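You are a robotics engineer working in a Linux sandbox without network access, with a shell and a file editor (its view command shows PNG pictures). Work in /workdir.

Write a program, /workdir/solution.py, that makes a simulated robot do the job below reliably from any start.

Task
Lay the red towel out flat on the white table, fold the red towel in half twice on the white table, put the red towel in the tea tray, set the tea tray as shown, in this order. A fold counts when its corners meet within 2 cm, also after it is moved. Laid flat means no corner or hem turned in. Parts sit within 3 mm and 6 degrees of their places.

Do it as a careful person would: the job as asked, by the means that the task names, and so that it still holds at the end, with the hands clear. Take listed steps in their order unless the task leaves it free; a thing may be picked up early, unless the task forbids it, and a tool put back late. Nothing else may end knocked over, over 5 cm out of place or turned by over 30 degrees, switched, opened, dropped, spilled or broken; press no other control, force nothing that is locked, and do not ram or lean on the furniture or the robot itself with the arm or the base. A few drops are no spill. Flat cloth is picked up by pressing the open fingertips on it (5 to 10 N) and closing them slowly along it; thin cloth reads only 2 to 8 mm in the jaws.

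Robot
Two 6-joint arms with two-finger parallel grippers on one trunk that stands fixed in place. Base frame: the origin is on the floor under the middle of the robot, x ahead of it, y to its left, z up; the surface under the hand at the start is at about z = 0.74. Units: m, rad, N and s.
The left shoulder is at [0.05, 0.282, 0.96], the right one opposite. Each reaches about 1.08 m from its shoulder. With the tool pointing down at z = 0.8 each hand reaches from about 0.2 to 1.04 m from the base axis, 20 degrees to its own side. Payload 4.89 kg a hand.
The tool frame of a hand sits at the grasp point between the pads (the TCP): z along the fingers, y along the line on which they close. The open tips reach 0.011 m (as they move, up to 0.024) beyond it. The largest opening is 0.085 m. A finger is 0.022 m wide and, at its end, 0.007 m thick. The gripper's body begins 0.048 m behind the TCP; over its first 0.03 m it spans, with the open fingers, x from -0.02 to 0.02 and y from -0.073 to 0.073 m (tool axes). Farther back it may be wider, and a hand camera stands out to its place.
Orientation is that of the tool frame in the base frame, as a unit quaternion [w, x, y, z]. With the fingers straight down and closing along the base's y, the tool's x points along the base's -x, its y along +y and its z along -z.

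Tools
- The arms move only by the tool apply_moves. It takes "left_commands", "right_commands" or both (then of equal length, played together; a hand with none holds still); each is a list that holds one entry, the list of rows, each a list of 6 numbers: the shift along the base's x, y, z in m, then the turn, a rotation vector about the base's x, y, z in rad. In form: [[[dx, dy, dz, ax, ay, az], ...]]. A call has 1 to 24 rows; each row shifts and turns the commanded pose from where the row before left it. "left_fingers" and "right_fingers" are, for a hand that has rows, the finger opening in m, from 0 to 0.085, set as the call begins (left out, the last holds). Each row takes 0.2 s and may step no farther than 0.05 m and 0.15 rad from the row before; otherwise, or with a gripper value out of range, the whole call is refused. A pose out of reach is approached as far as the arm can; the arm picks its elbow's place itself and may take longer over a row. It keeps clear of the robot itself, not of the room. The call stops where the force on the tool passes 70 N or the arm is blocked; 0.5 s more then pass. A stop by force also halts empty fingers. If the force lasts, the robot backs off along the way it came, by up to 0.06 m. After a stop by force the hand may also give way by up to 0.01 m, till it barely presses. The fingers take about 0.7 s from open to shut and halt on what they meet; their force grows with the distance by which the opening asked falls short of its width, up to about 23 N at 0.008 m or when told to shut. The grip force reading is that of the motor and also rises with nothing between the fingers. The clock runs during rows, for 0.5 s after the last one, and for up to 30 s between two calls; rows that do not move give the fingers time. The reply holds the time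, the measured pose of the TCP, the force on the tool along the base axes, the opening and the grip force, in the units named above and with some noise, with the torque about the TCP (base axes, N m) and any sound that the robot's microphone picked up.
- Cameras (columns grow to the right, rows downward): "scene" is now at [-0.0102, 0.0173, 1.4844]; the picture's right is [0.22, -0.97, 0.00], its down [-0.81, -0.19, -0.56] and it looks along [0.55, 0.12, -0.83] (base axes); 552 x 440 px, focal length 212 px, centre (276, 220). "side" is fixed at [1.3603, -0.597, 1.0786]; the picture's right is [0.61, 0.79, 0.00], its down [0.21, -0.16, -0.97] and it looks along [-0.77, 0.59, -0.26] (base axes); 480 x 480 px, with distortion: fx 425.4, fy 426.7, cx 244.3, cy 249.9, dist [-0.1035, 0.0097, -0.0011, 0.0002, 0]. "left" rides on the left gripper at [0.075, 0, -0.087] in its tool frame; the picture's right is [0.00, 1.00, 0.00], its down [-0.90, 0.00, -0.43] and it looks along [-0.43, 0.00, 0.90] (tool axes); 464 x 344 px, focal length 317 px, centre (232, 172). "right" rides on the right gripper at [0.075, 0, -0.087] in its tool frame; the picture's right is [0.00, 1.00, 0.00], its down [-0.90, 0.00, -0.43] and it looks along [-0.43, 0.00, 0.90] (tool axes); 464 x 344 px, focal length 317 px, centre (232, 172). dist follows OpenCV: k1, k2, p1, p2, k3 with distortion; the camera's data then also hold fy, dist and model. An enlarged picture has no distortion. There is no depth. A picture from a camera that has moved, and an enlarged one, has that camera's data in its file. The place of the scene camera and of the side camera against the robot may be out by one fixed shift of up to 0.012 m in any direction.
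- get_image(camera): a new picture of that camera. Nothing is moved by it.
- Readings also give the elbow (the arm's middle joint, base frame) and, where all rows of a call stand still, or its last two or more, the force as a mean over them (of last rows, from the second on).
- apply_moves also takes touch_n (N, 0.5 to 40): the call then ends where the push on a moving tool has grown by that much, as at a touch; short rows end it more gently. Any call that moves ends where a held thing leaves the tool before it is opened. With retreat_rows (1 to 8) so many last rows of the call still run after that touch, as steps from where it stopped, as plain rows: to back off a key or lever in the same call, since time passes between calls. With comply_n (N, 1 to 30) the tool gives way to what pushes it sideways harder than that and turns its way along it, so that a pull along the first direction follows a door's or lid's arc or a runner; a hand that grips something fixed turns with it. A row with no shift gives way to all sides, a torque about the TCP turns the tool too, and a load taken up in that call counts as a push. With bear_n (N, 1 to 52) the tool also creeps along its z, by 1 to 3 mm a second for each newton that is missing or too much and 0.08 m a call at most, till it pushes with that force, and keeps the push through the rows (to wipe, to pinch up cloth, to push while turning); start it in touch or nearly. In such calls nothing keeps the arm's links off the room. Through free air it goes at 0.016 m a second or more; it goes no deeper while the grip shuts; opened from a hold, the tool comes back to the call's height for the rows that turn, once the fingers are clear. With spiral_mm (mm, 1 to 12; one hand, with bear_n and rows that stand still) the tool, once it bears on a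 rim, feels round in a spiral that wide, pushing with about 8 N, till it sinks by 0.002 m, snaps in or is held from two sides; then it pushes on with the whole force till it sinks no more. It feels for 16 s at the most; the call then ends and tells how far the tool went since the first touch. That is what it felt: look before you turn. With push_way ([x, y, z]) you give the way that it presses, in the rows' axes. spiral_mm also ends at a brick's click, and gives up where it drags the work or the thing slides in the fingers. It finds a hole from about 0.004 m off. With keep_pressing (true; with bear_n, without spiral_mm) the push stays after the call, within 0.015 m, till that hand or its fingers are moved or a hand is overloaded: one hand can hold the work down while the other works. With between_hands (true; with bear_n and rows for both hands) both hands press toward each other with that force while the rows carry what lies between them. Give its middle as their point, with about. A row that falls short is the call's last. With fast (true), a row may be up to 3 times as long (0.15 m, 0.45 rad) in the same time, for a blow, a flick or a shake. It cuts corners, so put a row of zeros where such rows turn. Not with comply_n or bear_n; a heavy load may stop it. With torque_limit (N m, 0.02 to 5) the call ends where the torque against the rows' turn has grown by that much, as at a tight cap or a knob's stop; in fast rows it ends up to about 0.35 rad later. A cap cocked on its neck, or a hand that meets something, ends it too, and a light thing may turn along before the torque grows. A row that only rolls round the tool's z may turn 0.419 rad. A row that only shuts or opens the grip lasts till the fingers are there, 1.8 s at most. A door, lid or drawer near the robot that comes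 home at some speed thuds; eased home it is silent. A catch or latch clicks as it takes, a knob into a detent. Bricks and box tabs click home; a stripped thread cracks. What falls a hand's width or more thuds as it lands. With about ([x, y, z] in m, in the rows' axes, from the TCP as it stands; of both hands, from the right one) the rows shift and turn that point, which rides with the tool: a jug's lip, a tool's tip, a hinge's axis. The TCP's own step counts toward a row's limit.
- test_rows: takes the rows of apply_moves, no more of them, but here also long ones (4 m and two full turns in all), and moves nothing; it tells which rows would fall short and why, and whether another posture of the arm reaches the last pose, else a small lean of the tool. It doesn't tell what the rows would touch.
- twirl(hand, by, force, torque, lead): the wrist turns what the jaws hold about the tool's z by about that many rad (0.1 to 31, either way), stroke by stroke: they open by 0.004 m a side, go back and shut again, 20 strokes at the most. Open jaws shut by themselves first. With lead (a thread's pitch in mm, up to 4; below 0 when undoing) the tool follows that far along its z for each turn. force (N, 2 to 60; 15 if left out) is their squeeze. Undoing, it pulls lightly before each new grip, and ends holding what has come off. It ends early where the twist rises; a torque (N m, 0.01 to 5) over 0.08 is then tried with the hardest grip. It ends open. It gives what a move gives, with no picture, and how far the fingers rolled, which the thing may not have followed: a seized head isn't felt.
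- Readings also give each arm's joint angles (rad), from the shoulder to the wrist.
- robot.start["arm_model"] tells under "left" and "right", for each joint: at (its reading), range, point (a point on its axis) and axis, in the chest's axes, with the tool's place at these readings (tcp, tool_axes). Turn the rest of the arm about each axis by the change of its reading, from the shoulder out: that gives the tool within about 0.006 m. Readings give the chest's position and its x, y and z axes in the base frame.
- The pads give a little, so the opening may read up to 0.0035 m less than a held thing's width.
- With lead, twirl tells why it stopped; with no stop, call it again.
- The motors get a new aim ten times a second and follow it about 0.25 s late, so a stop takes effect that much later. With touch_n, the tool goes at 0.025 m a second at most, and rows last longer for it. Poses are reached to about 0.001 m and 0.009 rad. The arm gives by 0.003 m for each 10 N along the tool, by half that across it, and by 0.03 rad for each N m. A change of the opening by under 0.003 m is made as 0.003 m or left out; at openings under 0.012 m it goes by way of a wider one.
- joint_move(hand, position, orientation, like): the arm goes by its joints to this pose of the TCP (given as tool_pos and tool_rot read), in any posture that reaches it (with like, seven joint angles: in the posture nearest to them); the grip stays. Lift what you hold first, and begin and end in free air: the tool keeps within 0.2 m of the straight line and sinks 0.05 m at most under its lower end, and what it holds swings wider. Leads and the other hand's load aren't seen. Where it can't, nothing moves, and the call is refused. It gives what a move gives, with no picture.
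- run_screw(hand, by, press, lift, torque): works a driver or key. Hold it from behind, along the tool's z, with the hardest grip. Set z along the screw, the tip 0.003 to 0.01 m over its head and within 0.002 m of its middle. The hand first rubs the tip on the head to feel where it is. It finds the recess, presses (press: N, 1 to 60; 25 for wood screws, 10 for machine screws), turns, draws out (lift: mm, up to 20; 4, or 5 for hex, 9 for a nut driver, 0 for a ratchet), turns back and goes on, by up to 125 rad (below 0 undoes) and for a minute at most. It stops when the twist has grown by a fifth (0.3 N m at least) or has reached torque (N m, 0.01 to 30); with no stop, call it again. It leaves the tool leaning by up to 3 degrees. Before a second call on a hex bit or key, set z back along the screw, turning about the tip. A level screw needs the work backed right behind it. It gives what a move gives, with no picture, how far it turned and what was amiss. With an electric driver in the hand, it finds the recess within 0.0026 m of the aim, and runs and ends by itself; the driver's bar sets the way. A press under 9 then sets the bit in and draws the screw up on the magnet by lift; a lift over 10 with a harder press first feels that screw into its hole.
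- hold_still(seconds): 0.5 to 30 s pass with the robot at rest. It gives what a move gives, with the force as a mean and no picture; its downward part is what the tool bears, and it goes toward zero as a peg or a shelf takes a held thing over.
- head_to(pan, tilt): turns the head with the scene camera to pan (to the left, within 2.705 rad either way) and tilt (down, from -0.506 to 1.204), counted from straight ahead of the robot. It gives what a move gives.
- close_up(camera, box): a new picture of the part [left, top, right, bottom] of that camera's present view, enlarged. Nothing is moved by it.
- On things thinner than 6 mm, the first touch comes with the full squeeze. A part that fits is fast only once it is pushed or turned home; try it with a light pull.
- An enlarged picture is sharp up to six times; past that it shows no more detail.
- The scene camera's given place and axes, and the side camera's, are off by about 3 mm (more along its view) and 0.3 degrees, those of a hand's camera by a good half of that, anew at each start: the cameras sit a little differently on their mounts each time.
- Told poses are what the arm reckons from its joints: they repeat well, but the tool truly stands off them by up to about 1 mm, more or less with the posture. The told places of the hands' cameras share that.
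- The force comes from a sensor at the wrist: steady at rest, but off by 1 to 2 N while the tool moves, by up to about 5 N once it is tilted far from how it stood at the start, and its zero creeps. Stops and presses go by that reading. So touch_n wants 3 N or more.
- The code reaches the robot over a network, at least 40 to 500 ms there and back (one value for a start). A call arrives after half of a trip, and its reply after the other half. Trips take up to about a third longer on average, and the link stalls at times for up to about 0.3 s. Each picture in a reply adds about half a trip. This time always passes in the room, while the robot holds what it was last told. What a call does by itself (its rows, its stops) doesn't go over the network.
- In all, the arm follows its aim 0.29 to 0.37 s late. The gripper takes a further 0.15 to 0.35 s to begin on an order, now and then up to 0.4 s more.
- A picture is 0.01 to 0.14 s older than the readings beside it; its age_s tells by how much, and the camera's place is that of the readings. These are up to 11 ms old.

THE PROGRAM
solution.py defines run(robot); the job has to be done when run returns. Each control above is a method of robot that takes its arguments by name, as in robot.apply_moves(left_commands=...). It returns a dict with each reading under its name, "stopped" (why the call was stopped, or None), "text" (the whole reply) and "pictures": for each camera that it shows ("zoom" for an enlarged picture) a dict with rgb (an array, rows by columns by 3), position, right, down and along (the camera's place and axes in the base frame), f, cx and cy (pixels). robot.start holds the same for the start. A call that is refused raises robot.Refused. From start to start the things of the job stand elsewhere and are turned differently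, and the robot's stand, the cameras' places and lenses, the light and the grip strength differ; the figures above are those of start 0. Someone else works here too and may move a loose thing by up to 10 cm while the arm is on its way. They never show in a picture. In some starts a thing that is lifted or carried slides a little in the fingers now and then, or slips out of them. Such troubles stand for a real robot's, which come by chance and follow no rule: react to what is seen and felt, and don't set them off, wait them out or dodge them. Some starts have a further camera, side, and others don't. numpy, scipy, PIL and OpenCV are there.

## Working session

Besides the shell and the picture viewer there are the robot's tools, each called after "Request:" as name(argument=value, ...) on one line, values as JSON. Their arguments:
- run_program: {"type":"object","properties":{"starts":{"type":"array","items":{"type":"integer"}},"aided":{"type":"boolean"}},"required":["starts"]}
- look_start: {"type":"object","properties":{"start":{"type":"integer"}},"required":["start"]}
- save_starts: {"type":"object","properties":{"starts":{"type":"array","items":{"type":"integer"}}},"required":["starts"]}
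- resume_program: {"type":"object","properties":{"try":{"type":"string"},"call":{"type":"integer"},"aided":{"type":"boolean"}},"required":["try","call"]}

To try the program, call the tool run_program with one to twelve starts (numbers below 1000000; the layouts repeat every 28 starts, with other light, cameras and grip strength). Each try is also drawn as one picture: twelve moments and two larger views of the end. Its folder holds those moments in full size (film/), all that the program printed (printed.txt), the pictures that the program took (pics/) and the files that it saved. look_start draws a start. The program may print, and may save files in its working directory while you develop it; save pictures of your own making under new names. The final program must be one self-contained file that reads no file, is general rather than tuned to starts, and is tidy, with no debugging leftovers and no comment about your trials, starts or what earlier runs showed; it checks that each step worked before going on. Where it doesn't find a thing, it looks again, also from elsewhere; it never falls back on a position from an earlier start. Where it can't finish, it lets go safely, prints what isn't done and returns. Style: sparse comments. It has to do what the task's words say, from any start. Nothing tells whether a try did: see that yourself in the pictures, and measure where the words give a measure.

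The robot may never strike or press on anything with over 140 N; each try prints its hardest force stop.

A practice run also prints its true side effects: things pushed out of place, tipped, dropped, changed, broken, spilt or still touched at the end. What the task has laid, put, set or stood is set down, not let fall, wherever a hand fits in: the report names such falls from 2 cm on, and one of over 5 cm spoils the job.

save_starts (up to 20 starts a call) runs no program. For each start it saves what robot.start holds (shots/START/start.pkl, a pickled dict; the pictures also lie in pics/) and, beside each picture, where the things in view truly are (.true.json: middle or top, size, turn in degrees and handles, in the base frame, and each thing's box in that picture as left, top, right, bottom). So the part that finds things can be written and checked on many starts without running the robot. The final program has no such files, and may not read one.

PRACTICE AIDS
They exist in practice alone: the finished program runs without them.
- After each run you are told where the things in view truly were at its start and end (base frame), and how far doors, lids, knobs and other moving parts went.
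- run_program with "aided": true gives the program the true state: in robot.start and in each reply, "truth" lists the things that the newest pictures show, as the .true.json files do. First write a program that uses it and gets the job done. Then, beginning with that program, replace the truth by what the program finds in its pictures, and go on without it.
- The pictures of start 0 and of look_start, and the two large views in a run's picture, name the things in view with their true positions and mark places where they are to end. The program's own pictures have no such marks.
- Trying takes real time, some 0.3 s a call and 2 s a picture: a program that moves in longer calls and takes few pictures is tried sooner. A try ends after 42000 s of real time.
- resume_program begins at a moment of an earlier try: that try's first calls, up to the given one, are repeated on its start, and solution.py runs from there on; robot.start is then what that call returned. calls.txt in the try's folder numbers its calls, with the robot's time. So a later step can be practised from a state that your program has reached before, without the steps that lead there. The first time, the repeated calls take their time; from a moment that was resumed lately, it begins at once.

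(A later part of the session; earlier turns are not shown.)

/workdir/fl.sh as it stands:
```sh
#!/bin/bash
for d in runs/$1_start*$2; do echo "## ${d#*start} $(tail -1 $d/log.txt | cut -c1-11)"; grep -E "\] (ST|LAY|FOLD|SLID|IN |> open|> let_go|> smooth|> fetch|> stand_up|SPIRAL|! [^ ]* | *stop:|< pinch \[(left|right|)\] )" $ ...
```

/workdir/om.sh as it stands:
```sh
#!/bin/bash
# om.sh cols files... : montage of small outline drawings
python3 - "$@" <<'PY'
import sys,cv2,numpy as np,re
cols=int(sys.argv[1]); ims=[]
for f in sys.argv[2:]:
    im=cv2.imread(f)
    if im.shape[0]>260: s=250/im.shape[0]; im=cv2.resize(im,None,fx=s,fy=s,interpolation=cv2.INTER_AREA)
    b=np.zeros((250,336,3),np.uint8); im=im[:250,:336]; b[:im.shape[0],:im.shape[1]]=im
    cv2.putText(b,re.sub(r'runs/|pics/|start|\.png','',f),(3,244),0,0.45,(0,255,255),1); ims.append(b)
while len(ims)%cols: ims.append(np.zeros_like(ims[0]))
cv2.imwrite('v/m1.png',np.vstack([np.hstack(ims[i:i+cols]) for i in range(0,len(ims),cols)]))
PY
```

Request:
run_program(starts=[136,137,138,139,140,141,142,143], aided=true)

```text
start 136: the program ran to its end; ended at 1780 s after 709 calls; force stops 0; side effects: none; picture: runs/066_start136/film.png
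truly, at the start (base frame, m): red towel middle [0.93, -0.099, 0.768], its own corners [[0.955, -0.094, 0.741], [1.036, -0.099, 0.741], [0.87, -0.072, 0.755], [0.772, -0.155, 0.743]], 17% lying open; white table top [0.87, 0.035, 0.74], turned 0.0 degrees; tea tray top [0.395, -0.188, 0.744], turned 0.0 degrees; glass holder middle [0.246, 0.048, 0.755], turned 168.0 degrees; gold-rimmed tea glass middle [0.258, 0.149, 0.78], turned -8.0 degrees; glass holder middle [0.326, 0.051, 0.755], turned -159.0 degrees; gold-rimmed tea glass middle [0.361, 0.149, 0.78], turned -14.0 degrees; glass holder middle [0.435, 0.058, 0.755], turned 34.0 degrees; gold-rimmed tea glass middle [0.445, 0.144, 0.78], turned -1.0 degrees; sugar shaker middle [0.528, 0.13, 0.772], turned 70.0 degrees; tea tray leaflet middle [0.44, 0.299, 0.873], turned -1.0 degrees; upholstery button middle [0.52, 0.45, 0.806], turned 90.0 degrees; fixings tray middle [0.66, 0.52, 0.82], turned 90.0 degrees; hex nut middle [0.641, 0.532, 0.809], turned 91.0 degrees; tea tray middle [0.395, -0.145, 0.752], turned 0.0 degrees; upholstery button middle [0.52, 0.54, 0.806], turned 90.0 degrees
truly, at the end (base frame, m): red towel middle [0.96, 0.003, 0.752], its own corners [[0.903, -0.11, 0.741], [1.0, -0.236, 0.746], [0.764, 0.055, 0.743], [0.97, 0.117, 0.741]], 42% lying open; white table top [0.87, 0.035, 0.74], turned 0.0 degrees; tea tray top [0.395, -0.188, 0.744], turned 0.0 degrees; glass holder middle [0.246, 0.048, 0.755], turned 168.0 degrees; gold-rimmed tea glass middle [0.258, 0.149, 0.78], turned -8.0 degrees; glass holder middle [0.326, 0.051, 0.755], turned -159.0 degrees; gold-rimmed tea glass middle [0.361, 0.149, 0.78], turned -14.0 degrees; glass holder middle [0.435, 0.058, 0.755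], turned 34.0 degrees; gold-rimmed tea glass middle [0.445, 0.144, 0.78], turned -1.0 degrees; sugar shaker middle [0.528, 0.13, 0.772], turned 70.0 degrees; purple t-shirt middle [1.346, -0.139, 0.79], its own corners (two of the hem, then the upper outer ends) [[1.304, 0.019, 0.788], [1.396, 0.017, 0.789], [1.447, -0.086, 0.789], [1.246, -0.082, 0.789]], the middle of its top edge [1.35, 0.044, 0.781], 29% lying open; folded purple t-shirt middle [1.341, -0.123, 0.769], turned 1.0 degrees; folded purple t-shirt middle [1.348, -0.105, 0.749], turned -1.0 degrees
truly, parts that move: button press lever turns from 0 (shut) to 80 (open) degrees: -0 at the start, -0 to -0 on the way, -0 at the end
Starting over: the towel slipped out of the fingers
Trying again: stopped in row 7 (left hand): the arm was blocked (forearm on something outside); the commanded pose is now the measured one
Trying again: stopped in row 7 (left hand): the arm was blocked (forearm on something outside); the commanded pose is now the measured one
Trying again: stopped in row 6 (left hand): the arm was blocked (forearm on something outside); the commanded pose is now the measured one
Trying again: the right hand fell short
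Trying again: a corner could not be pinched
Stopped: the towel does not lie flat
Not done: lay the towel flat, fold it twice, put it in the tray, set the tray

start 137: the program ran to its end; ended at 365 s after 149 calls; force stops 0; side effects: none; picture: runs/066_start137/film.png
truly, at the start (base frame, m): red towel middle [0.93, -0.049, 0.768], its own corners [[0.955, -0.044, 0.741], [1.036, -0.049, 0.741], [0.87, -0.022, 0.755], [0.772, -0.105, 0.743]], 17% lying open; white table top [0.87, 0.085, 0.74], turned 0.0 degrees; tea tray top [0.395, -0.138, 0.744], turned 0.0 degrees; glass holder middle [0.276, 0.1, 0.755], turned -98.0 degrees; gold-rimmed tea glass middle [0.275, 0.182, 0.78], turned 151.0 degrees; glass holder middle [0.375, 0.094, 0.755], turned 5.0 degrees; gold-rimmed tea glass middle [0.369, 0.188, 0.78], turned -82.0 degrees; glass holder middle [0.492, 0.096, 0.755], turned -11.0 degrees; gold-rimmed tea glass middle [0.456, 0.189, 0.78], turned 13.0 degrees; sugar shaker middle [0.539, 0.18, 0.772], turned -68.0 degrees; hex nut middle [0.686, 0.508, 0.809], turned 93.0 degrees; hex nut middle [0.642, 0.51, 0.809], turned 89.0 degrees; hex nut middle [0.686, 0.545, 0.809], turned 92.0 degrees; hex nut middle [0.64, 0.543, 0.809], turned 90.0 degrees; tea tray leaflet middle [0.468, 0.341, 0.873], turned 0.0 degrees; fixings tray middle [0.66, 0.57, 0.82], turned 90.0 degrees
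truly, at the end (base frame, m): red towel middle [0.387, -0.138, 0.75], its own corners [[0.281, -0.055, 0.75], [0.269, -0.068, 0.745], [0.267, -0.079, 0.748], [0.282, -0.081, 0.752]], 27% lying open; white table top [0.87, 0.085, 0.74], turned 0.0 degrees; tea tray top [0.395, -0.138, 0.744], turned 0.0 degrees; glass holder middle [0.276, 0.1, 0.755], turned -98.0 degrees; gold-rimmed tea glass middle [0.275, 0.182, 0.78], turned 151.0 degrees; glass holder middle [0.375, 0.094, 0.755], turned 5.0 degrees; gold-rimmed tea glass middle [0.369, 0.188, 0.78], turned -82.0 degrees; glass holder middle [0.492, 0.096, 0.755], turned -11.0 degrees; gold-rimmed tea glass middle [0.456, 0.189, 0.78], turned 13.0 degrees; sugar shaker middle [0.539, 0.18, 0.772], turned -68.0 degrees; tea tray leaflet middle [0.468, 0.341, 0.873], turned 0.0 degrees; tea tray middle [0.395, -0.095, 0.752], turned 0.0 degrees; button press lever middle [0.375, 0.582, 1.125], turned to -0.0 degrees (shut 0.0, open 80.0); upholstery button middle [0.52, 0.5, 0.806], turned 90.0 degrees; hex nut middle [0.64, 0.543, 0.809], turned 90.0 degrees; upholstery button middle [0.52, 0.545, 0.806], turned 90.0 degrees
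truly, parts that move: button press lever turns from 0 (shut) to 80 (open) degrees: -0 at the start, -0 to -0 on the way, -0 at the end
Done.

start 138: the program ran to its end; ended at 1349 s after 552 calls; force stops 0; side effects: none; picture: runs/066_start138/film.png
truly, at the start (base frame, m): red towel middle [0.93, -0.049, 0.768], its own corners [[0.955, -0.044, 0.741], [1.036, -0.049, 0.741], [0.87, -0.022, 0.755], [0.772, -0.105, 0.743]], 17% lying open; white table top [0.87, 0.085, 0.74], turned 0.0 degrees; tea tray top [0.395, -0.138, 0.744], turned 0.0 degrees; glass holder middle [0.288, 0.114, 0.755], turned -3.0 degrees; gold-rimmed tea glass middle [0.283, 0.198, 0.78], turned -164.0 degrees; glass holder middle [0.366, 0.104, 0.755], turned 1.0 degrees; gold-rimmed tea glass middle [0.368, 0.187, 0.78], turned 48.0 degrees; glass holder middle [0.435, 0.098, 0.755], turned 2.0 degrees; gold-rimmed tea glass middle [0.441, 0.179, 0.78], turned 3.0 degrees; sugar shaker middle [0.526, 0.164, 0.772], turned 147.0 degrees; tea tray leaflet middle [0.44, 0.344, 0.873], turned 0.0 degrees; tea tray middle [0.395, -0.095, 0.752], turned 0.0 degrees; upholstery button middle [0.52, 0.5, 0.806], turned 90.0 degrees; button press ram middle [0.36, 0.55, 0.896], slid to 0.0 (shut 0.0, open 0.042); button press lever middle [0.375, 0.582, 1.125], turned to -0.0 degrees (shut 0.0, open 80.0); upholstery button middle [0.52, 0.545, 0.806], turned 90.0 degrees
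truly, at the end (base frame, m): red towel middle [0.884, -0.034, 0.743], its own corners [[0.746, -0.264, 0.743], [0.975, -0.236, 0.763], [0.974, 0.195, 0.746], [0.728, 0.185, 0.741]], 87% lying open; white table top [0.87, 0.085, 0.74], turned 0.0 degrees; tea tray top [0.395, -0.138, 0.744], turned 0.0 degrees; glass holder middle [0.288, 0.114, 0.755], turned -3.0 degrees; gold-rimmed tea glass middle [0.283, 0.198, 0.78], turned -164.0 degrees; glass holder middle [0.366, 0.104, 0.755], turned 1.0 degrees; gold-rimmed tea glass middle [0.368, 0.187, 0.78], turned 48.0 degrees; glass holder middle [0.435, 0.098, 0.755], turned 2.0 degrees; gold-rimmed tea glass middle [0.441, 0.179, 0.78], turned 3.0 degrees; sugar shaker middle [0.526, 0.164, 0.772], turned 147.0 degrees; purple t-shirt middle [1.346, -0.089, 0.79], its own corners (two of the hem, then the upper outer ends) [[1.304, 0.069, 0.788], [1.396, 0.067, 0.789], [1.447, -0.036, 0.789], [1.246, -0.032, 0.789]], the middle of its top edge [1.35, 0.094, 0.781], 29% lying open; folded purple t-shirt middle [1.341, -0.073, 0.769], turned 1.0 degrees; folded purple t-shirt middle [1.348, -0.055, 0.749], turned -1.0 degrees
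truly, parts that move: button press ram slides from 0 (shut) to 42 (open) mm: 0 at the start, 0 to 0 on the way, 0 at the end; button press lever turns from 0 (shut) to 80 (open) degrees: -0 at the start, -0 to -0 on the way, -0 at the end
Trying again: the right hand fell short
Trying again: the right hand fell short
Trying again: no long hem came to lie bare
Trying again: the towel is not in sight
Stopped: the towel does not lie flat
Not done: lay the towel flat, fold it twice, put it in the tray, set the tray

start 139: the program ran to its end; ended at 1406 s after 526 calls; force stops 0; side effects: tt towel is still touched; picture: runs/066_start139/film.png
truly, at the start (base frame, m): red towel middle [0.93, -0.049, 0.768], its own corners [[0.955, -0.044, 0.741], [1.036, -0.049, 0.741], [0.87, -0.022, 0.755], [0.772, -0.105, 0.743]], 17% lying open; white table top [0.87, 0.085, 0.74], turned 0.0 degrees; tea tray top [0.395, -0.138, 0.744], turned 0.0 degrees; glass holder middle [0.252, 0.1, 0.755], turned 113.0 degrees; gold-rimmed tea glass middle [0.28, 0.192, 0.78], turned 0.0 degrees; glass holder middle [0.356, 0.117, 0.755], turned 53.0 degrees; gold-rimmed tea glass middle [0.36, 0.192, 0.78], turned 0.0 degrees; glass holder middle [0.443, 0.101, 0.755], turned 6.0 degrees; gold-rimmed tea glass middle [0.44, 0.192, 0.78], turned 0.0 degrees; sugar shaker middle [0.529, 0.169, 0.772], turned -14.0 degrees; hex nut middle [0.686, 0.508, 0.809], turned 93.0 degrees; hex nut middle [0.642, 0.51, 0.809], turned 89.0 degrees; hex nut middle [0.686, 0.545, 0.809], turned 92.0 degrees; hex nut middle [0.64, 0.543, 0.809], turned 90.0 degrees; fixings tray middle [0.66, 0.57, 0.82], turned 90.0 degrees; upholstery button middle [0.52, 0.5,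 0.806], turned 90.0 degrees
truly, at the end (base frame, m): red towel middle [0.854, -0.023, 0.755], its own corners [[0.691, -0.074, 0.741], [0.929, -0.063, 0.749], [0.706, -0.031, 0.76], [0.948, 0.0, 0.741]], 17% lying open; white table top [0.87, 0.085, 0.74], turned 0.0 degrees; tea tray top [0.395, -0.138, 0.744], turned 0.0 degrees; glass holder middle [0.252, 0.1, 0.755], turned 113.0 degrees; gold-rimmed tea glass middle [0.28, 0.192, 0.78], turned 0.0 degrees; glass holder middle [0.356, 0.117, 0.755], turned 53.0 degrees; gold-rimmed tea glass middle [0.36, 0.192, 0.78], turned 0.0 degrees; glass holder middle [0.443, 0.101, 0.755], turned 6.0 degrees; gold-rimmed tea glass middle [0.44, 0.192, 0.78], turned 0.0 degrees; sugar shaker middle [0.529, 0.169, 0.772], turned -14.0 degrees; tea tray leaflet middle [0.438, 0.336, 0.873], turned -2.0 degrees; tea tray middle [0.395, -0.095, 0.752], turned 0.0 degrees; button press lever middle [0.375, 0.582, 1.125], turned to -0.0 degrees (shut 0.0, open 80.0); upholstery button middle [0.52, 0.5, 0.806], turned 90.0 degrees; upholstery button middle [0.52, 0.545, 0.806], turned 90.0 degrees; button press ram middle [0.36, 0.55, 0.896], slid to 0.0 (shut 0.0, open 0.042)
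truly, parts that move: button press lever turns from 0 (shut) to 80 (open) degrees: -0 at the start, -0 to -0 on the way, -0 at the end; button press ram slides from 0 (shut) to 42 (open) mm: 0 at the start, 0 to 0 on the way, 0 at the end
Trying again: the towel slipped out of the fingers
Trying again: a corner is not where it was
Trying again: the right hand fell short
Trying again: the right hand fell short
Trying again: no long hem came to lie bare
Trying again: no long hem came to lie bare
Trying again: no long hem came to lie bare
Trying again: no long hem came to lie bare
Stopped: the towel does not lie flat
Not done: lay the towel flat, fold it twice, put it in the tray, set the tray

start 140: the program ran to its end; ended at 328 s after 149 calls; force stops 0; side effects: none; picture: runs/066_start140/film.png
truly, at the start (base frame, m): red towel middle [0.93, -0.049, 0.768], its own corners [[0.955, -0.044, 0.741], [1.036, -0.049, 0.741], [0.87, -0.022, 0.755], [0.772, -0.105, 0.743]], 17% lying open; white table top [0.87, 0.085, 0.74], turned 0.0 degrees; tea tray top [0.395, -0.138, 0.744], turned 0.0 degrees; glass holder middle [0.287, 0.107, 0.755], turned 26.0 degrees; gold-rimmed tea glass middle [0.281, 0.184, 0.78], turned -85.0 degrees; glass holder middle [0.367, 0.111, 0.755], turned -7.0 degrees; gold-rimmed tea glass middle [0.378, 0.196, 0.78], turned -30.0 degrees; glass holder middle [0.515, 0.098, 0.755], turned 3.0 degrees; gold-rimmed tea glass middle [0.469, 0.184, 0.78], turned 67.0 degrees; sugar shaker middle [0.591, 0.19, 0.772], turned -4.0 degrees; tea tray leaflet middle [0.44, 0.344, 0.873], turned 0.0 degrees; upholstery button middle [0.52, 0.545, 0.806], turned 90.0 degrees; button press ram middle [0.36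, 0.55, 0.896], slid to 0.0 (shut 0.0, open 0.042); tea tray middle [0.395, -0.095, 0.752], turned 0.0 degrees; upholstery button middle [0.52, 0.59, 0.806], turned 90.0 degrees; fixings tray middle [0.66, 0.57, 0.82], turned 90.0 degrees
truly, at the end (base frame, m): red towel middle [0.386, -0.135, 0.747], its own corners [[0.282, -0.055, 0.745], [0.275, -0.06, 0.745], [0.274, -0.062, 0.747], [0.276, -0.065, 0.749]], 27% lying open; white table top [0.87, 0.085, 0.74], turned 0.0 degrees; tea tray top [0.395, -0.138, 0.744], turned 0.0 degrees; glass holder middle [0.287, 0.107, 0.755], turned 26.0 degrees; gold-rimmed tea glass middle [0.281, 0.184, 0.78], turned -85.0 degrees; glass holder middle [0.367, 0.111, 0.755], turned -7.0 degrees; gold-rimmed tea glass middle [0.378, 0.196, 0.78], turned -30.0 degrees; glass holder middle [0.515, 0.098, 0.755], turned 3.0 degrees; gold-rimmed tea glass middle [0.469, 0.184, 0.78], turned 67.0 degrees; sugar shaker middle [0.591, 0.19, 0.772], turned -4.0 degrees; tea tray middle [0.395, -0.095, 0.752], turned 0.0 degrees; tea tray leaflet middle [0.44, 0.344, 0.873], turned 0.0 degrees; button press lever middle [0.375, 0.582, 1.125], turned to -0.0 degrees (shut 0.0, open 80.0); upholstery button middle [0.52, 0.545, 0.806], turned 90.0 degrees; button press ram middle [0.36, 0.55, 0.896], slid to 0.0 (shut 0.0, open 0.042); fixings tray middle [0.66, 0.57, 0.82], turned 90.0 degrees
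truly, parts that move: button press ram slides from 0 (shut) to 42 (open) mm: 0 at the start, 0 to 0 on the way, 0 at the end; button press lever turns from 0 (shut) to 80 (open) degrees: -0 at the start, -0 to -0 on the way, -0 at the end
Done.

start 141: the program ran to its end; ended at 499 s after 201 calls; force stops 0; side effects: none; picture: runs/066_start141/film.png
truly, at the start (base frame, m): red towel middle [0.93, -0.049, 0.768], its own corners [[0.955, -0.044, 0.741], [1.036, -0.049, 0.741], [0.87, -0.022, 0.755], [0.772, -0.105, 0.743]], 17% lying open; white table top [0.87, 0.085, 0.74], turned 0.0 degrees; tea tray top [0.395, -0.138, 0.744], turned 0.0 degrees; glass holder middle [0.262, 0.101, 0.755], turned 26.0 degrees; gold-rimmed tea glass middle [0.239, 0.189, 0.78], turned -7.0 degrees; glass holder middle [0.365, 0.111, 0.755], turned 13.0 degrees; gold-rimmed tea glass middle [0.326, 0.189, 0.78], turned -16.0 degrees; glass holder middle [0.444, 0.1, 0.755], turned 1.0 degrees; gold-rimmed tea glass middle [0.447, 0.19, 0.78], turned 50.0 degrees; sugar shaker middle [0.519, 0.099, 0.772], turned -3.0 degrees; tea tray leaflet middle [0.44, 0.344, 0.873], turned 0.0 degrees; upholstery button middle [0.52, 0.5, 0.806], turned 90.0 degrees; upholstery button middle [0.52, 0.545, 0.806], turned 90.0 degrees; button press lever middle [0.375, 0.582, 1.125], turned to -0.0 degrees (shut 0.0, open 80.0); button press ram middle [0.36, 0.55, 0.896], slid to 0.0 (shut 0.0, open 0.042); fixings tray middle [0.66, 0.57, 0.82], turned 90.0 degrees
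truly, at the end (base frame, m): red towel middle [0.395, -0.138, 0.748], its own corners [[0.29, -0.063, 0.746], [0.29, -0.066, 0.745], [0.286, -0.064, 0.755], [0.289, -0.079, 0.748]], 26% lying open; white table top [0.87, 0.085, 0.74], turned 0.0 degrees; tea tray top [0.395, -0.138, 0.744], turned 0.0 degrees; glass holder middle [0.262, 0.101, 0.755], turned 26.0 degrees; gold-rimmed tea glass middle [0.239, 0.189, 0.78], turned -7.0 degrees; glass holder middle [0.365, 0.111, 0.755], turned 13.0 degrees; gold-rimmed tea glass middle [0.326, 0.189, 0.78], turned -16.0 degrees; glass holder middle [0.444, 0.1, 0.755], turned 1.0 degrees; gold-rimmed tea glass middle [0.447, 0.19, 0.78], turned 50.0 degrees; sugar shaker middle [0.519, 0.099, 0.772], turned -3.0 degrees; tea tray leaflet middle [0.44, 0.344, 0.873], turned 0.0 degrees; tea tray middle [0.395, -0.095, 0.752], turned 0.0 degrees; button press lever middle [0.375, 0.582, 1.125], turned to -0.0 degrees (shut 0.0, open 80.0); upholstery button middle [0.52, 0.5, 0.806], turned 90.0 degrees; upholstery button middle [0.52, 0.545, 0.806], turned 90.0 degrees; button press ram middle [0.36, 0.55, 0.896], slid to 0.0 (shut 0.0, open 0.042)
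truly, parts that move: button press lever turns from 0 (shut) to 80 (open) degrees: -0 at the start, -0 to -0 on the way, -0 at the end; button press ram slides from 0 (shut) to 42 (open) mm: 0 at the start, 0 to 0 on the way, 0 at the end
Done.

start 142: the program ran to its end; ended at 716 s after 279 calls; force stops 0; side effects: none; picture: runs/066_start142/film.png
truly, at the start (base frame, m): red towel middle [0.93, -0.099, 0.768], its own corners [[0.955, -0.094, 0.741], [1.036, -0.099, 0.741], [0.87, -0.072, 0.755], [0.772, -0.155, 0.743]], 17% lying open; white table top [0.87, 0.035, 0.74], turned 0.0 degrees; tea tray top [0.395, -0.188, 0.744], turned 0.0 degrees; glass holder middle [0.251, 0.057, 0.755], turned -169.0 degrees; gold-rimmed tea glass middle [0.256, 0.137, 0.78], turned 135.0 degrees; glass holder middle [0.344, 0.059, 0.755], turned -13.0 degrees; gold-rimmed tea glass middle [0.34, 0.137, 0.78], turned -141.0 degrees; glass holder middle [0.415, 0.14, 0.755], turned -179.0 degrees; gold-rimmed tea glass middle [0.523, 0.148, 0.78], turned -92.0 degrees; sugar shaker middle [0.516, 0.071, 0.772], turned 171.0 degrees; tea tray leaflet middle [0.439, 0.297, 0.873], turned -1.0 degrees; upholstery button middle [0.52, 0.45, 0.806], turned 90.0 degrees; tea tray middle [0.395, -0.145, 0.752], turned 0.0 degrees; button press lever middle [0.375, 0.532, 1.125], turned to -0.0 degrees (shut 0.0, open 80.0); hex nut middle [0.64, 0.493, 0.809], turned 90.0 degrees; hex nut middle [0.686, 0.495, 0.809], turned 92.0 degrees
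truly, at the end (base frame, m): red towel middle [0.393, -0.185, 0.749], its own corners [[0.285, -0.112, 0.747], [0.291, -0.113, 0.745], [0.289, -0.115, 0.751], [0.297, -0.167, 0.748]], 26% lying open; white table top [0.87, 0.035, 0.74], turned 0.0 degrees; tea tray top [0.395, -0.188, 0.744], turned 0.0 degrees; glass holder middle [0.251, 0.057, 0.755], turned -169.0 degrees; gold-rimmed tea glass middle [0.256, 0.137, 0.78], turned 135.0 degrees; glass holder middle [0.344, 0.059, 0.755], turned -13.0 degrees; gold-rimmed tea glass middle [0.34, 0.137, 0.78], turned -141.0 degrees; glass holder middle [0.415, 0.14, 0.755], turned -179.0 degrees; gold-rimmed tea glass middle [0.523, 0.148, 0.78], turned -92.0 degrees; sugar shaker middle [0.516, 0.071, 0.772], turned 171.0 degrees; tea tray leaflet middle [0.439, 0.297, 0.873], turned -1.0 degrees; tea tray middle [0.395, -0.145, 0.752], turned 0.0 degrees; button press lever middle [0.375, 0.532, 1.125], turned to -0.0 degrees (shut 0.0, open 80.0); upholstery button middle [0.52, 0.45, 0.806], turned 90.0 degrees; fixings tray middle [0.66, 0.52, 0.82], turned 90.0 degrees; button press ram middle [0.36, 0.5, 0.896], slid to 0.0 (shut 0.0, open 0.042)
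truly, parts that move: button press lever turns from 0 (shut) to 80 (open) degrees: -0 at the start, -0 to -0 on the way, -0 at the end; button press ram slides from 0 (shut) to 42 (open) mm: 0 at the start, 0 to 0 on the way, 0 at the end
Starting over: stopped in row 24 (right hand): the held thing left the tool; the commanded pose is now the measured one
Done.

start 143: the program ran to its end; ended at 1934 s after 751 calls; force stops 0; side effects: none; picture: runs/066_start143/film.png
truly, at the start (base frame, m): red towel middle [0.93, -0.049, 0.768], its own corners [[0.955, -0.044, 0.741], [1.036, -0.049, 0.741], [0.87, -0.022, 0.755], [0.772, -0.105, 0.743]], 17% lying open; white table top [0.87, 0.085, 0.74], turned 0.0 degrees; tea tray top [0.395, -0.138, 0.744], turned 0.0 degrees; glass holder middle [0.258, 0.108, 0.755], turned 6.0 degrees; gold-rimmed tea glass middle [0.267, 0.186, 0.78], turned 19.0 degrees; glass holder middle [0.345, 0.126, 0.755], turned -89.0 degrees; gold-rimmed tea glass middle [0.366, 0.192, 0.78], turned 1.0 degrees; glass holder middle [0.462, 0.114, 0.755], turned -5.0 degrees; gold-rimmed tea glass middle [0.496, 0.181, 0.78], turned -5.0 degrees; sugar shaker middle [0.633, 0.188, 0.772], turned 1.0 degrees; tea tray leaflet middle [0.435, 0.338, 0.873], turned -1.0 degrees; upholstery button middle [0.52, 0.5, 0.806], turned 90.0 degrees; upholstery button middle [0.52, 0.545, 0.806], turned 90.0 degrees; fixings tray middle [0.66, 0.57, 0.82], turned 90.0 degrees; hex nut middle [0.641, 0.582, 0.809], turned 92.0 degrees; button press ram middle [0.36, 0.55, 0.896], slid to 0.0 (shut 0.0, open 0.042)
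truly, at the end (base frame, m): red towel middle [0.817, -0.038, 0.742], its own corners [[0.967, -0.269, 0.741], [0.689, -0.264, 0.741], [0.692, 0.193, 0.741], [0.959, 0.17, 0.741]], 92% lying open; white table top [0.87, 0.085, 0.74], turned 0.0 degrees; tea tray top [0.395, -0.138, 0.744], turned 0.0 degrees; glass holder middle [0.258, 0.108, 0.755], turned 6.0 degrees; gold-rimmed tea glass middle [0.267, 0.186, 0.78], turned 19.0 degrees; glass holder middle [0.345, 0.126, 0.755], turned -89.0 degrees; gold-rimmed tea glass middle [0.366, 0.192, 0.78], turned 1.0 degrees; glass holder middle [0.462, 0.114, 0.755], turned -5.0 degrees; gold-rimmed tea glass middle [0.496, 0.181, 0.78], turned -5.0 degrees; sugar shaker middle [0.633, 0.188, 0.772], turned 1.0 degrees; tea tray leaflet middle [0.435, 0.338, 0.873], turned -1.0 degrees; tea tray middle [0.395, -0.095, 0.752], turned 0.0 degrees; upholstery button middle [0.52, 0.5, 0.806], turned 90.0 degrees; fixings tray middle [0.66, 0.57, 0.82], turned 90.0 degrees; hex nut middle [0.641, 0.582, 0.809], turned 92.0 degrees; upholstery button middle [0.52, 0.545, 0.806], turned 90.0 degrees
truly, parts that move: button press ram slides from 0 (shut) to 42 (open) mm: 0 at the start, 0 to 0 on the way, 0 at the end; button press lever turns from 0 (shut) to 80 (open) degrees: -0 at the start, -0 to -0 on the way, -0 at the end
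Starting over: the towel slipped out of the fingers
Trying again: a corner could not be pinched
Trying again: no long hem came to lie bare
Stopped: the towel does not lie flat
Not done: lay the towel flat, fold it twice, put it in the tray, set the tray
```

```bash
cd /workdir; for s in 137 140 141 142 138; do ./fl.sh 066 $s; done
```

```text
## 137 [1253 c149 
c4 > open_out|pr|pl|c26 far|pl| [307,409,291,453] [12,22,1,7] in [0,0,3,1] z [1,1,14,6] d [269,424,304,452] b
c43 over| [283,450,268,452] [3,2,7,1] in [0,1,4,0] z [1,8,4,1] d [251,447,218,456] G
c61 near| [313,450,309,455] [3,2,0,1] in [0,0,0,0] z [1,1,1,1] d [315,453,313,454] FLAT
c98 FOLD1 [153,454,152,453] [3,2,4,4] t75 D 453 455 3 4 456 452|c105 SLID [151,453,151,455] [2,7,10,1] t755 D 447 456 3 15 457 446|c118 FOLD2 [157,227,154,230] [1,2,6,2] t758 D 7 12 4 14 9 3|c139 SLID [155,228,153,225] [1,2,4,3] t764 D 18 10 4 20 6 17|c149 IN [220,145,234,178] [8,1,7,13] t77 D 26 11 18 15 27 19|
## 140 [1173 c149 
c4 > open_out|pr|pl|c26 far|pl| [308,393,292,436] [29,26,1,14] in [3,1,0,0] z [1,1,14,1] d [239,430,298,442] b
c43 over| [265,455,262,450] [1,7,1,1] in [0,5,4,0] z [1,3,3,1] d [214,446,212,456] G
c61 near| [316,452,312,454] [1,2,2,1] in [0,1,0,0] z [1,5,2,1] d [314,453,314,456] FLAT
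c98 FOLD1 [152,454,153,454] [1,4,2,1] t751 D 455 453 3 7 452 456|c105 SLID [153,443,150,447] [1,5,1,1] t75 D 450 452 3 4 451 451|c118 FOLD2 [157,224,150,226] [0,1,1,2] t756 D 5 3 3 3 3 5|c139 SLID [157,225,151,225] [0,1,1,1] t755 D 6 3 3 3 3 6|c149 IN [226,153,227,158] [0,1,1,5] t761 D 12 3 8 4 10 6|
## 141 [1845 c201 
c4 > open_out|pr|pl|c26 far|pl| [307,425,300,388] [23,17,2,13] in [0,0,0,0] z [1,1,14,1] d [250,437,292,401] b
c43 over| [253,417,256,405] [9,21,4,1] in [0,29,16,0] z [2,8,2,1] d [167,371,208,430] b
c61 over|c76 over| [265,453,258,416] [12,42,1,3] in [0,53,0,0] z [1,3,8,3] d [165,394,221,411] b
c94 over| [286,446,277,451] [5,2,1,3] in [0,0,0,0] z [1,5,8,1] d [247,447,249,454] G
c112 near| [319,451,317,452] [2,3,1,2] in [0,0,0,0] z [1,1,1,1] d [317,451,312,455] FLAT
c149 FOLD1 [158,451,155,454] [3,2,4,3] t753 D 452 455 4 3 453 454|c156 SLID [156,456,156,463] [1,1,4,1] t752 D 454 457 4 4 455 456|c169 FOLD2 [154,232,161,232] [2,2,7,9] t765 D 81 13 5 68 18 78|c190 SLID [155,220,161,224] [2,6,6,9] t765 D 81 12 5 68 17 78|c201 IN [228,156,229,149] [2,1,5,6] t765 D 16 10 3 16 9 13|
## 142 [2737 c279 
c4 > open_out|pr|pl|c26 far|pl| [303,402,286,434] [18,14,2,3] in [15,0,1,0] z [1,1,30,1] d [266,430,298,408] b
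c43 over| [291,446,253,450] [2,6,7,3] in [0,4,3,0] z [1,16,3,1] d [256,442,223,454] G
c61 near|pr|pl| [322,451,301,452] [3,1,4,5] in [0,0,0,0] z [1,5,6,13] d [316,451,304,453] FLAT
c106 FOLD1 [154,451,150,452] [0,3,2,0] t751 D 457 450 11 5 456 451|c113 SLID [153,457,149,454] [1,2,2,2] t751 D 458 452 10 6 458 452|c121    stop: stopped in row 24 (right hand): the held thing left the tool|c121 ! FOLD2 stopped in row 24 (right hand): the held thing left the tool|c121 > let_go|c125 > open_out|pr|pl|c148 far|p|pl| [301,373,290,454] [21,3,3,16] in [0,0,0,0] z [1,13,5,8] d [281,422,269,454] b
c172 over| [287,440,268,453] [4,2,9,2] in [0,0,0,0] z [5,3,15,1] d [246,446,220,453] G
c190 near| [320,447,311,455] [3,1,2,3] in [0,0,0,0] z [1,1,1,1] d [316,455,312,457] FLAT
c228 FOLD1 [157,453,153,451] [1,5,3,1] t75 D 456 457 3 4 460 453|c235 SLID [154,454,156,458] [0,2,3,0] t75 D 457 457 3 4 460 454|c248 FOLD2 [154,229,155,230] [1,0,3,4] t766 D 82 17 2 69 17 81|c269 SLID [152,223,157,229] [2,3,1,4] t764 D 81 7 2 76 7 80|c279 IN [230,150,228,156] [9,3,2,6] t774 D 56 6 6 52 6 54|
## 138 [5936 c548 
c4 > open_out|pr|pl|c26 far|pl| [296,401,301,430] [26,17,2,12] in [15,4,0,0] z [1,1,19,1] d [195,424,289,426] b
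c43 over| [235,451,271,451] [10,7,4,2] in [4,16,6,1] z [14,3,4,2] d [162,434,220,445] b
c61 over| [255,450,266,452] [4,6,6,5] in [0,17,0,0] z [1,16,3,3] d [202,438,233,454] G
c79 near| [309,453,316,454] [2,13,2,3] in [0,6,0,0] z [1,1,1,1] d [299,439,315,452] G
c101 over| [285,451,262,456] [10,5,2,4] in [5,0,4,0] z [13,4,3,2] d [243,452,213,446] b
c119 over| [261,447,262,456] [3,9,7,2] in [0,19,0,0] z [1,16,3,1] d [209,435,230,457] G
c137 near| [309,449,317,457] [3,13,2,1] in [0,6,0,0] z [1,1,2,1] d [299,436,312,457] G
c159 over| [284,453,265,455] [9,5,3,4] in [4,1,4,0] z [12,5,3,1] d [243,450,215,445] b
c177 > open_out|pr|c184 ! open_out the right hand fell short|c184 > let_go|c189 > open_out|pr|pl|pl|c223 far|pl|c237 > open_out|pr|c253    stop: stopped in row 2 (left hand): the held thing left the tool|p|pl|c266 far|pl|c280 far|c295 far|c310 over| [260,440,283,449] [9,32,3,3] in [2,35,1,1] z [13,3,3,7] d [234,353,246,440] b
c328 over| [277,451,281,452] [3,13,12,3] in [1,31,1,0] z [1,14,16,1] d [228,421,232,455] G
c346 near| [311,449,315,456] [1,16,2,3] in [1,6,0,1] z [1,1,1,1] d [297,433,308,457] G
c368 over| [268,449,266,451] [10,2,3,4] in [4,2,3,1] z [14,3,3,4] d [224,448,215,441] b
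c386 over| [281,444,279,456] [3,13,11,4] in [1,26,2,0] z [1,15,9,1] d [229,422,225,456] G
c404 > open_out|pr|c411 ! open_out the right hand fell short|c411 > let_go|c416 > open_out|pr|pl|pl|pl|c462 ! open_out no long hem came to lie bare|c462 > let_go|c468 > open_out|pr|c478 ! left_view the towel is not in sight|c478 ! open_out the towel is not in sight|c478 > let_go|c483 > open_out|pr|pl|c506 far|c521 over| [222,438,263,443] [20,24,5,3] in [2,36,0,0] z [26,5,2,1] d [157,411,221,427] b
c539 over|
```

```bash
cd /workdir; for s in 136 139 143; do ./fl.sh 066 $s | sed -E 's/\|p[lr]?//g; s/\|p[lr]?\|/|/g; s/ z \[[-0-9,]*\] d \[[0-9,]*\]//; s/stopped in row//g; s/: the arm was blocked//g; s/c[0-9]* > let_go\|//g; s/ *stop:[^|]*\|//g'; done
```

```text
## 136 [7445 c705 
c4 > open_out|c26 far|c40 far|c55 > open_out|c77 far|c91 over| [280,418,252,379] [3,3,4,2] in [43,30,0,0] b
c109 over| [246,426,266,453] [4,35,8,8] in [2,26,3,0] b
c127 over| [268,449,262,454] [5,1,1,1] in [1,5,0,1] G
c145 near| [313,451,313,455] [1,1,2,2] in [1,0,0,0] FLAT
c183 FOLD1 [156,457,153,454] [1,3,6,1] t754 D 455 458 2 3 457 456|c190 SLID [154,454,151,457] [0,2,3,1] t753 D 455 458 1 3 457 456|c193 ! FOLD2 the towel slipped out of the fingers|c197 over|c212 far|c241 over|c256 over| [282,374,268,411] [3,10,20,4] in [1,49,10,0] b
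c274 over|c289 over| [270,397,255,409] [5,12,6,2] in [1,26,7,1] b
c307 over|c322 > open_out|c356 far|c370 far|c374c374 ! pinch  7 (left hand) (forearm on something outside)|c378 far|c382c382 ! pinch  7 (left hand) (forearm on something outside)|c386 far|c390c390 ! pinch  6 (left hand) (forearm on something outside)|c394 > open_out|c417 far| [288,415,269,451] [11,14,15,37] in [1,0,0,32] b
c435 over| [278,442,248,455] [2,5,4,3] in [1,0,3,1] G
c453 near| [318,450,310,457] [2,4,9,5] in [1,0,4,1] G
c476 over| [249,456,243,450] [4,11,5,25] in [1,15,0,22] b
c494 over| [275,457,207,453] [1,11,5,3] in [1,0,19,0] G
c519 near| [322,449,301,455] [1,7,24,5] in [1,1,11,1] G
c542 over| [281,447,232,448] [8,8,8,25] in [1,1,0,22] b
c560 over|c567 [268,456,220,454] [1,4,7,3] in [1,0,30,0] G
c585 > open_out|c592 ! open_out the right hand fell short|c597 > open_out|c619 far|c633 far|c646c654c660 > open_out|c682 far|c696 far|
## 139 [5812 c523 
c4 > open_out|c22 ! stretch the towel slipped out of the fingers|c22 ! open_out the towel slipped out of the fingers|c27 > open_out|c51 ! open_out a corner is not where it was|c58 > open_out|c80 far| [290,367,300,387] [21,11,1,15] in [47,0,0,0] b
c97 over| [267,412,266,448] [51,14,6,1] in [39,24,2,0] b
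c115 over| [264,450,261,439] [19,8,9,4] in [16,6,0,0] b
c133 over| [260,453,263,453] [24,7,2,3] in [19,12,0,0] b
c151 over| [240,448,259,452] [3,16,7,4] in [1,43,0,0] G
c169 near| [313,448,315,457] [2,13,1,3] in [0,6,0,0] G
c191 over| [268,451,268,453] [16,3,1,3] in [10,4,0,0] b
c209 over| [279,447,259,456] [5,7,1,5] in [0,14,0,0] G
c227 > open_out|c234 ! open_out the right hand fell short|c239 > open_out|c268 far| [293,414,322,447] [25,13,4,22] in [17,1,0,0] b
c285 over| [228,455,259,448] [4,9,8,3] in [0,44,0,0] G
c303 near| [313,448,315,456] [3,21,2,4] in [0,13,0,0] G
c325 over| [266,452,270,452] [17,3,1,7] in [9,6,0,0] b
c343 over| [240,451,260,455] [3,7,6,5] in [0,41,0,0] G
c361 near| [312,449,316,457] [2,16,2,5] in [0,13,0,0] G
c383 over| [267,452,266,453] [16,4,1,6] in [8,5,0,0] b
c401 over| [264,450,258,455] [2,12,6,5] in [0,33,0,0] G
c419 > open_out|c426 ! open_out the right hand fell short|c431 > open_out|c477 ! open_out no long hem came to lie bare|c483 > open_out|c493 ! open_out no long hem came to lie bare|c498 > open_out|c508 ! open_out no long hem came to lie bare|c513 > open_out|c523 ! open_out no long hem came to lie bare|
## 143 [8117 c743 
c4 > open_out|c26 far| [240,416,318,409] [55,14,10,10] in [8,4,0,0] b
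c43 over|c58 over| [230,452,269,450] [4,6,1,5] in [0,32,0,0] G
c76 near| [310,448,314,456] [1,14,2,3] in [0,4,0,0] G
c98 over| [273,449,278,454] [16,1,2,4] in [7,1,0,0] b
c116 over| [284,444,263,455] [3,4,1,5] in [0,0,0,0] G
c134 near| [311,448,314,456] [1,1,2,3] in [0,0,0,0] FLAT
c171 FOLD1 [154,453,154,452] [1,5,4,1] t757 D 448 457 3 17 455 450|c178 SLID [154,448,153,448] [0,1,5,1] t75 D 452 455 3 18 453 454|c191 FOLD2 [157,222,154,223] [7,1,2,1] t765 D 76 23 3 51 25 74|c212 SLID [157,225,154,225] [5,1,2,1] t763 D 73 15 3 62 13 72|c215 ! PUT the towel slipped out of the fingers|c219 > open_out|c241 far|c255 > open_out|c277 far|c291 far|c306 far|c321 far|c336 far|c351 far|c366 far|c393 > open_out|c420c439 ! open_out no long hem came to lie bare|c445 > open_out|c467 far| [259,402,271,438] [21,5,23,2] in [0,0,14,0] b
c484 over| [270,421,265,454] [6,21,5,24] in [0,0,1,12] b
c502 over|c517 over| [264,438,258,448] [6,11,2,19] in [0,4,0,8] b
c535 over| [266,451,203,448] [5,3,15,3] in [0,0,35,0] G
c553 near| [312,445,262,445] [2,6,10,4] in [0,0,5,0] G
c575 over|c590 over|c605 > open_out|c628 far|c643 over|c658 over| [246,442,226,452] [2,9,11,2] in [1,0,11,0] G
c676 near| [286,452,289,449] [2,4,12,1] in [3,0,5,0] G
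c698 over| [261,446,255,451] [4,2,2,12] in [0,0,0,6] b
c716 over| [254,431,228,455] [2,4,6,4] in [2,0,7,0] G
c734 near|
```

```bash
cd /workdir; for s in 141 142 143 137; do grep -E "SLID|FOLD2" runs/066_start$s/log.txt | tail -3 | head -2 | sed -E 's/at.*top//' | cut -c1-150; done; f() { grep -l x /dev/null; ls runs/066_start$1/o_* | tail -$2 | head -$3; }; ./om.sh 5 $(f 141 5 5) $(f 142 5 5) $(f 137 5 5)
```

```text
[1436 c156 t388] SLID  0.752 D 454 457 4 4 455 456 (884,162,1) (880,164,1) (885,-293,1) (889,-292,2)
[1601 c169 t425] FOLD2  0.765 D 81 13 5 68 18 78 (887,-43,2) (882,-40,1) (869,-39,3) (814,-80,3)
[2367 c235 t605] SLID  0.75 D 457 457 3 4 460 454 (893,110,3) (892,107,1) (885,-350,0) (887,-347,2)
[2510 c248 t640] FOLD2  0.766 D 82 17 2 69 17 81 (891,-89,2) (891,-91,1) (876,-87,10) (815,-120,3)
[1766 c178 t452] SLID  0.75 D 452 455 3 18 453 454 (886,152,3) (884,154,2) (886,-301,-8) (886,-300,10)
[1917 c191 t487] FOLD2  0.765 D 76 23 3 51 25 74 (885,-20,3) (883,-18,2) (860,-21,5) (811,-38,5)
[ 909 c105 t260] SLID  0.755 D 447 456 3 15 457 446 (879,163,3) (882,162,4) (876,-294,4) (888,-284,1)
[1036 c118 t293] FOLD2  0.758 D 7 12 4 14 9 3 (879,-29,2) (883,-30,3) (873,-23,5) (884,-32,6)
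```

View /workdir/v/m1.png

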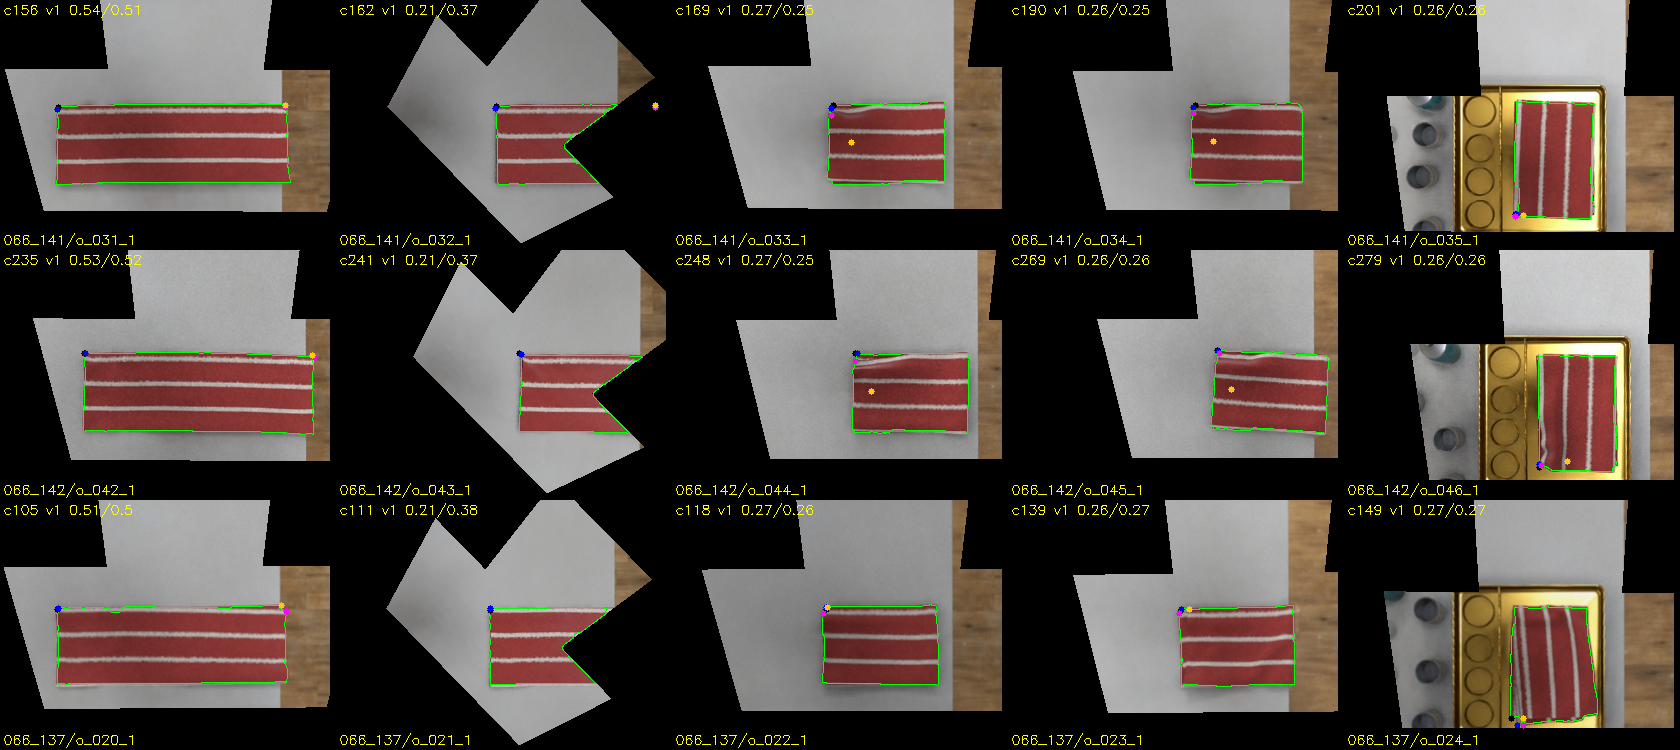

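```bash
cd /workdir; grep -n -E "def |\"\"\"" dev/e_fold_old.txt; ls -lt --time-style=+%d.%H:%M dev/*.py | awk '{print $6,$7}' | tr '\n' ' '; sed -n '/def fold_crosswise/,/^    def put/p' dev/e_fold_old.txt | head -50; for f in r4 r5 r6 r7; do echo "== $f"; head -c 900 dev/$f.py; done
```

```text
11:    def bar(self, middle, angle, half, z, tilt=0.0):
12:        """Poses at the two ends of a crease that runs from the right hand to the left one at an angle."""
19:    def carry_bar(self, steps, speed, **options):
22:    def fold(self, shape, how):
23:        """Pinch up the line between the middles of the near and far sides, and lay the two halves down as one."""
49:    def close_view(self, at):
50:        """The outline of the folded towel, from straight above."""
54:    def slide_out(self, shape):
55:        """Press on the folded towel and slide it till its open end juts over the table's edge."""
68:    def put_in(self, shape, middle, angle, floor):
69:        """Take the jutting end by its faces and lay the towel in the tray, whose long way is at an angle."""
02.04:04 dev/hook.py 02.04:01 dev/off.py 02.03:19 dev/r14.py 02.03:09 dev/r13.py 02.02:56 dev/x.py 02.02:55 dev/olist.py 02.01:56 dev/r12.py 02.01:56 dev/r11.py 02.01:43 dev/tea4.py 02.01:43 dev/tea6.py 02.01:16 dev/r10.py 02.01:15 dev/tea5.py 02.00:57 dev/r8.py 02.00:54 dev/tea3.py 02.00:54 dev/tea2.py 02.00:43 dev/r9.py 02.00:43 dev/tea1.py 02.00:35 dev/tea0.py 02.00:33 dev/clear.py 02.00:29 dev/r7.py 02.00:11 dev/sidecrop.py 01.22:23 dev/r5.py 01.22:06 dev/r6.py 01.20:29 dev/r3.py 01.20:12 dev/r4.py 01.19:19 dev/r2.py 01.19:16 dev/zc.py 01.18:48 dev/r1.py 01.17:55 dev/t.py 01.17:52 dev/crop.py 01.17:25 dev/mock.py 01.17:16 dev/ld.py 01.16:51 dev/e14.py 01.16:39 dev/e13.py 01.16:32 dev/e11.py 01.16:26 dev/e12.py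 01.16:19 dev/e9.py 01.16:14 dev/e10.py 01.16:02 dev/e8.py 01.15:57 dev/e6.py 01.15:41 dev/e7.py 01.15:24 dev/e5.py 01.15:13 dev/lib0.py 01.14:58 dev/e4.py 01.14:57 dev/reach.py 01.14:16 dev/e3.py 01.14:12 dev/ov.py 01.13:49 dev/e2.py 01.13:46 dev/kin.py 01.13:42 dev/e1.py == r4
ROUNDS=4; SIDECAM=False
def run(robot):
    arms=Arms(robot); t=Folder(arms); t.mid=-0.039
    frame=np.array([[.694,-.151],[.842,-.154],[.846,.07],[.698,.08]])
    Z=lambda n:(zoom(t,[0.73,-0.14,0.765],24,n),peek(t,n))
    Z('start')
    opening, bite, inset = 0.06, 0.044, 0.028
    start = bearing(frame[3] - frame[0])
    half, inward = dist(frame[0], frame[3]) / 2 - inset, -left_of(heading(start))
    spot = (frame[0] + frame[3]) / 2 + bite * inward
    spots = t.bar(spot - opening / 2 * inward, start, half, CLOTH_Z, 0.1, 0.0)
    arms.travel({hand: shifted(p, z=0.1) for hand, p in spots.items()}, 0.9, fingers=opening)
    arms.move(spots, 0.1)
    arms.grip(HANDS, opening, 4, bear_n=4); Z('down')
    widths = np.linspace(opening, 0.006, 6)
    for wide, narrow, dt in zip(widths, widths[1:],(0.03,0.07,0.12,0.14,0.14)):
        step = [*((wide - narrow) / 2 * inward - dt*0.022*inward),== r5
def run(robot):
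    global DIAGONAL,ROUNDS
    k=int(np.asarray(robot.start["pictures"]["scene"]["rgb"]).sum()); DIAGONAL=DIAGONAL._replace(inset=[0.05,0.062][k%2]); ROUNDS=5; log("PARAM",DIAGONAL)
    arms=Arms(robot); t=Folder(arms)
    try:
        shape=t.lay_flat()
        for how in FOLDS:
            shape=t.fold(shape,how); said('FOLD',shape)
        shape=t.slide_out(shape); said('SLID',shape)
        mid=np.array([0.395,t.edge+0.143])
        t.put_in(shape,mid,0.0,0.746); log('w',arms.width('right'))
        said('IN',t.close_view(mid))
    except Trouble as e: log('END',e); arms.call('get_image',camera='right'); log(_corn())
== r6
def run(robot):
    arms=Arms(robot); t=Folder(arms); t.mid=-0.039; t.edge=-0.281
    def Z(n,y,x=0.965):
        zoom(t,[x,y,0.748],34,n); log(n,_towel()['own_corners'])
    arms.travel({'left':t.park()},0.9)
    Z('before',-0.05,0.99)
    for y,wait in ((-0.12,0),(0.04,60)):
        p=t.touch_pose('right',np.array([0.981,y]),X); log(_f(p))
        arms.travel({'right':shifted(p,z=0.06)},0.84,fingers=0.048)
        t.pinch({'right':p},0.048,8); Z('pinched',y,0.98)
        for _ in range(wait//30): arms.call('hold_still',seconds=30)
        arms.move({'right':shifted(p,z=0.003)},0.05)
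        for part in (0.0,0.6,1.0): arms.grip(['right'],part*0.052,3,bear_n=6)
        arms.shift(['right'],z=0.08); Z('open%d'%wait,y,0.98)
    sp={'left':eased('left',pose((0.975,0.13),CLOTH_Z+0.001)),'right':eased('right',pose((0.975,-0.19),CLOTH_Z+0.001))}
    arms.travel({h:shifted(p,z=0.03) for h,p in == r7
_cy=Towel.carry
def _cy2(self,*a,**k):
    _cy(self,*a,**k)
    try: C(self,'carry','side')
    except Exception as e: log(e)
Towel.carry=_cy2
_wrap(Folder,'left_end'); _wrap(Folder,'take_end',width=True)
_so=Folder.slide_out
def _so2(self,sh):
    sh=_so(self,sh); said('SLID',sh); return sh
Folder.slide_out=_so2
def run(robot):
    arms=Arms(robot); t=Folder(arms); t.edge=-0.281; t.mid=t.edge+LONG/2+0.022
    shape=t.close_view(np.array([0.8,-0.135])); said('FOLD',shape)
    mid=np.array([0.403,t.edge+0.143])
    t.put_in(shape,mid,0.0,0.746); log('w',arms.width('right'))
    said('IN',t.close_view(mid))
```

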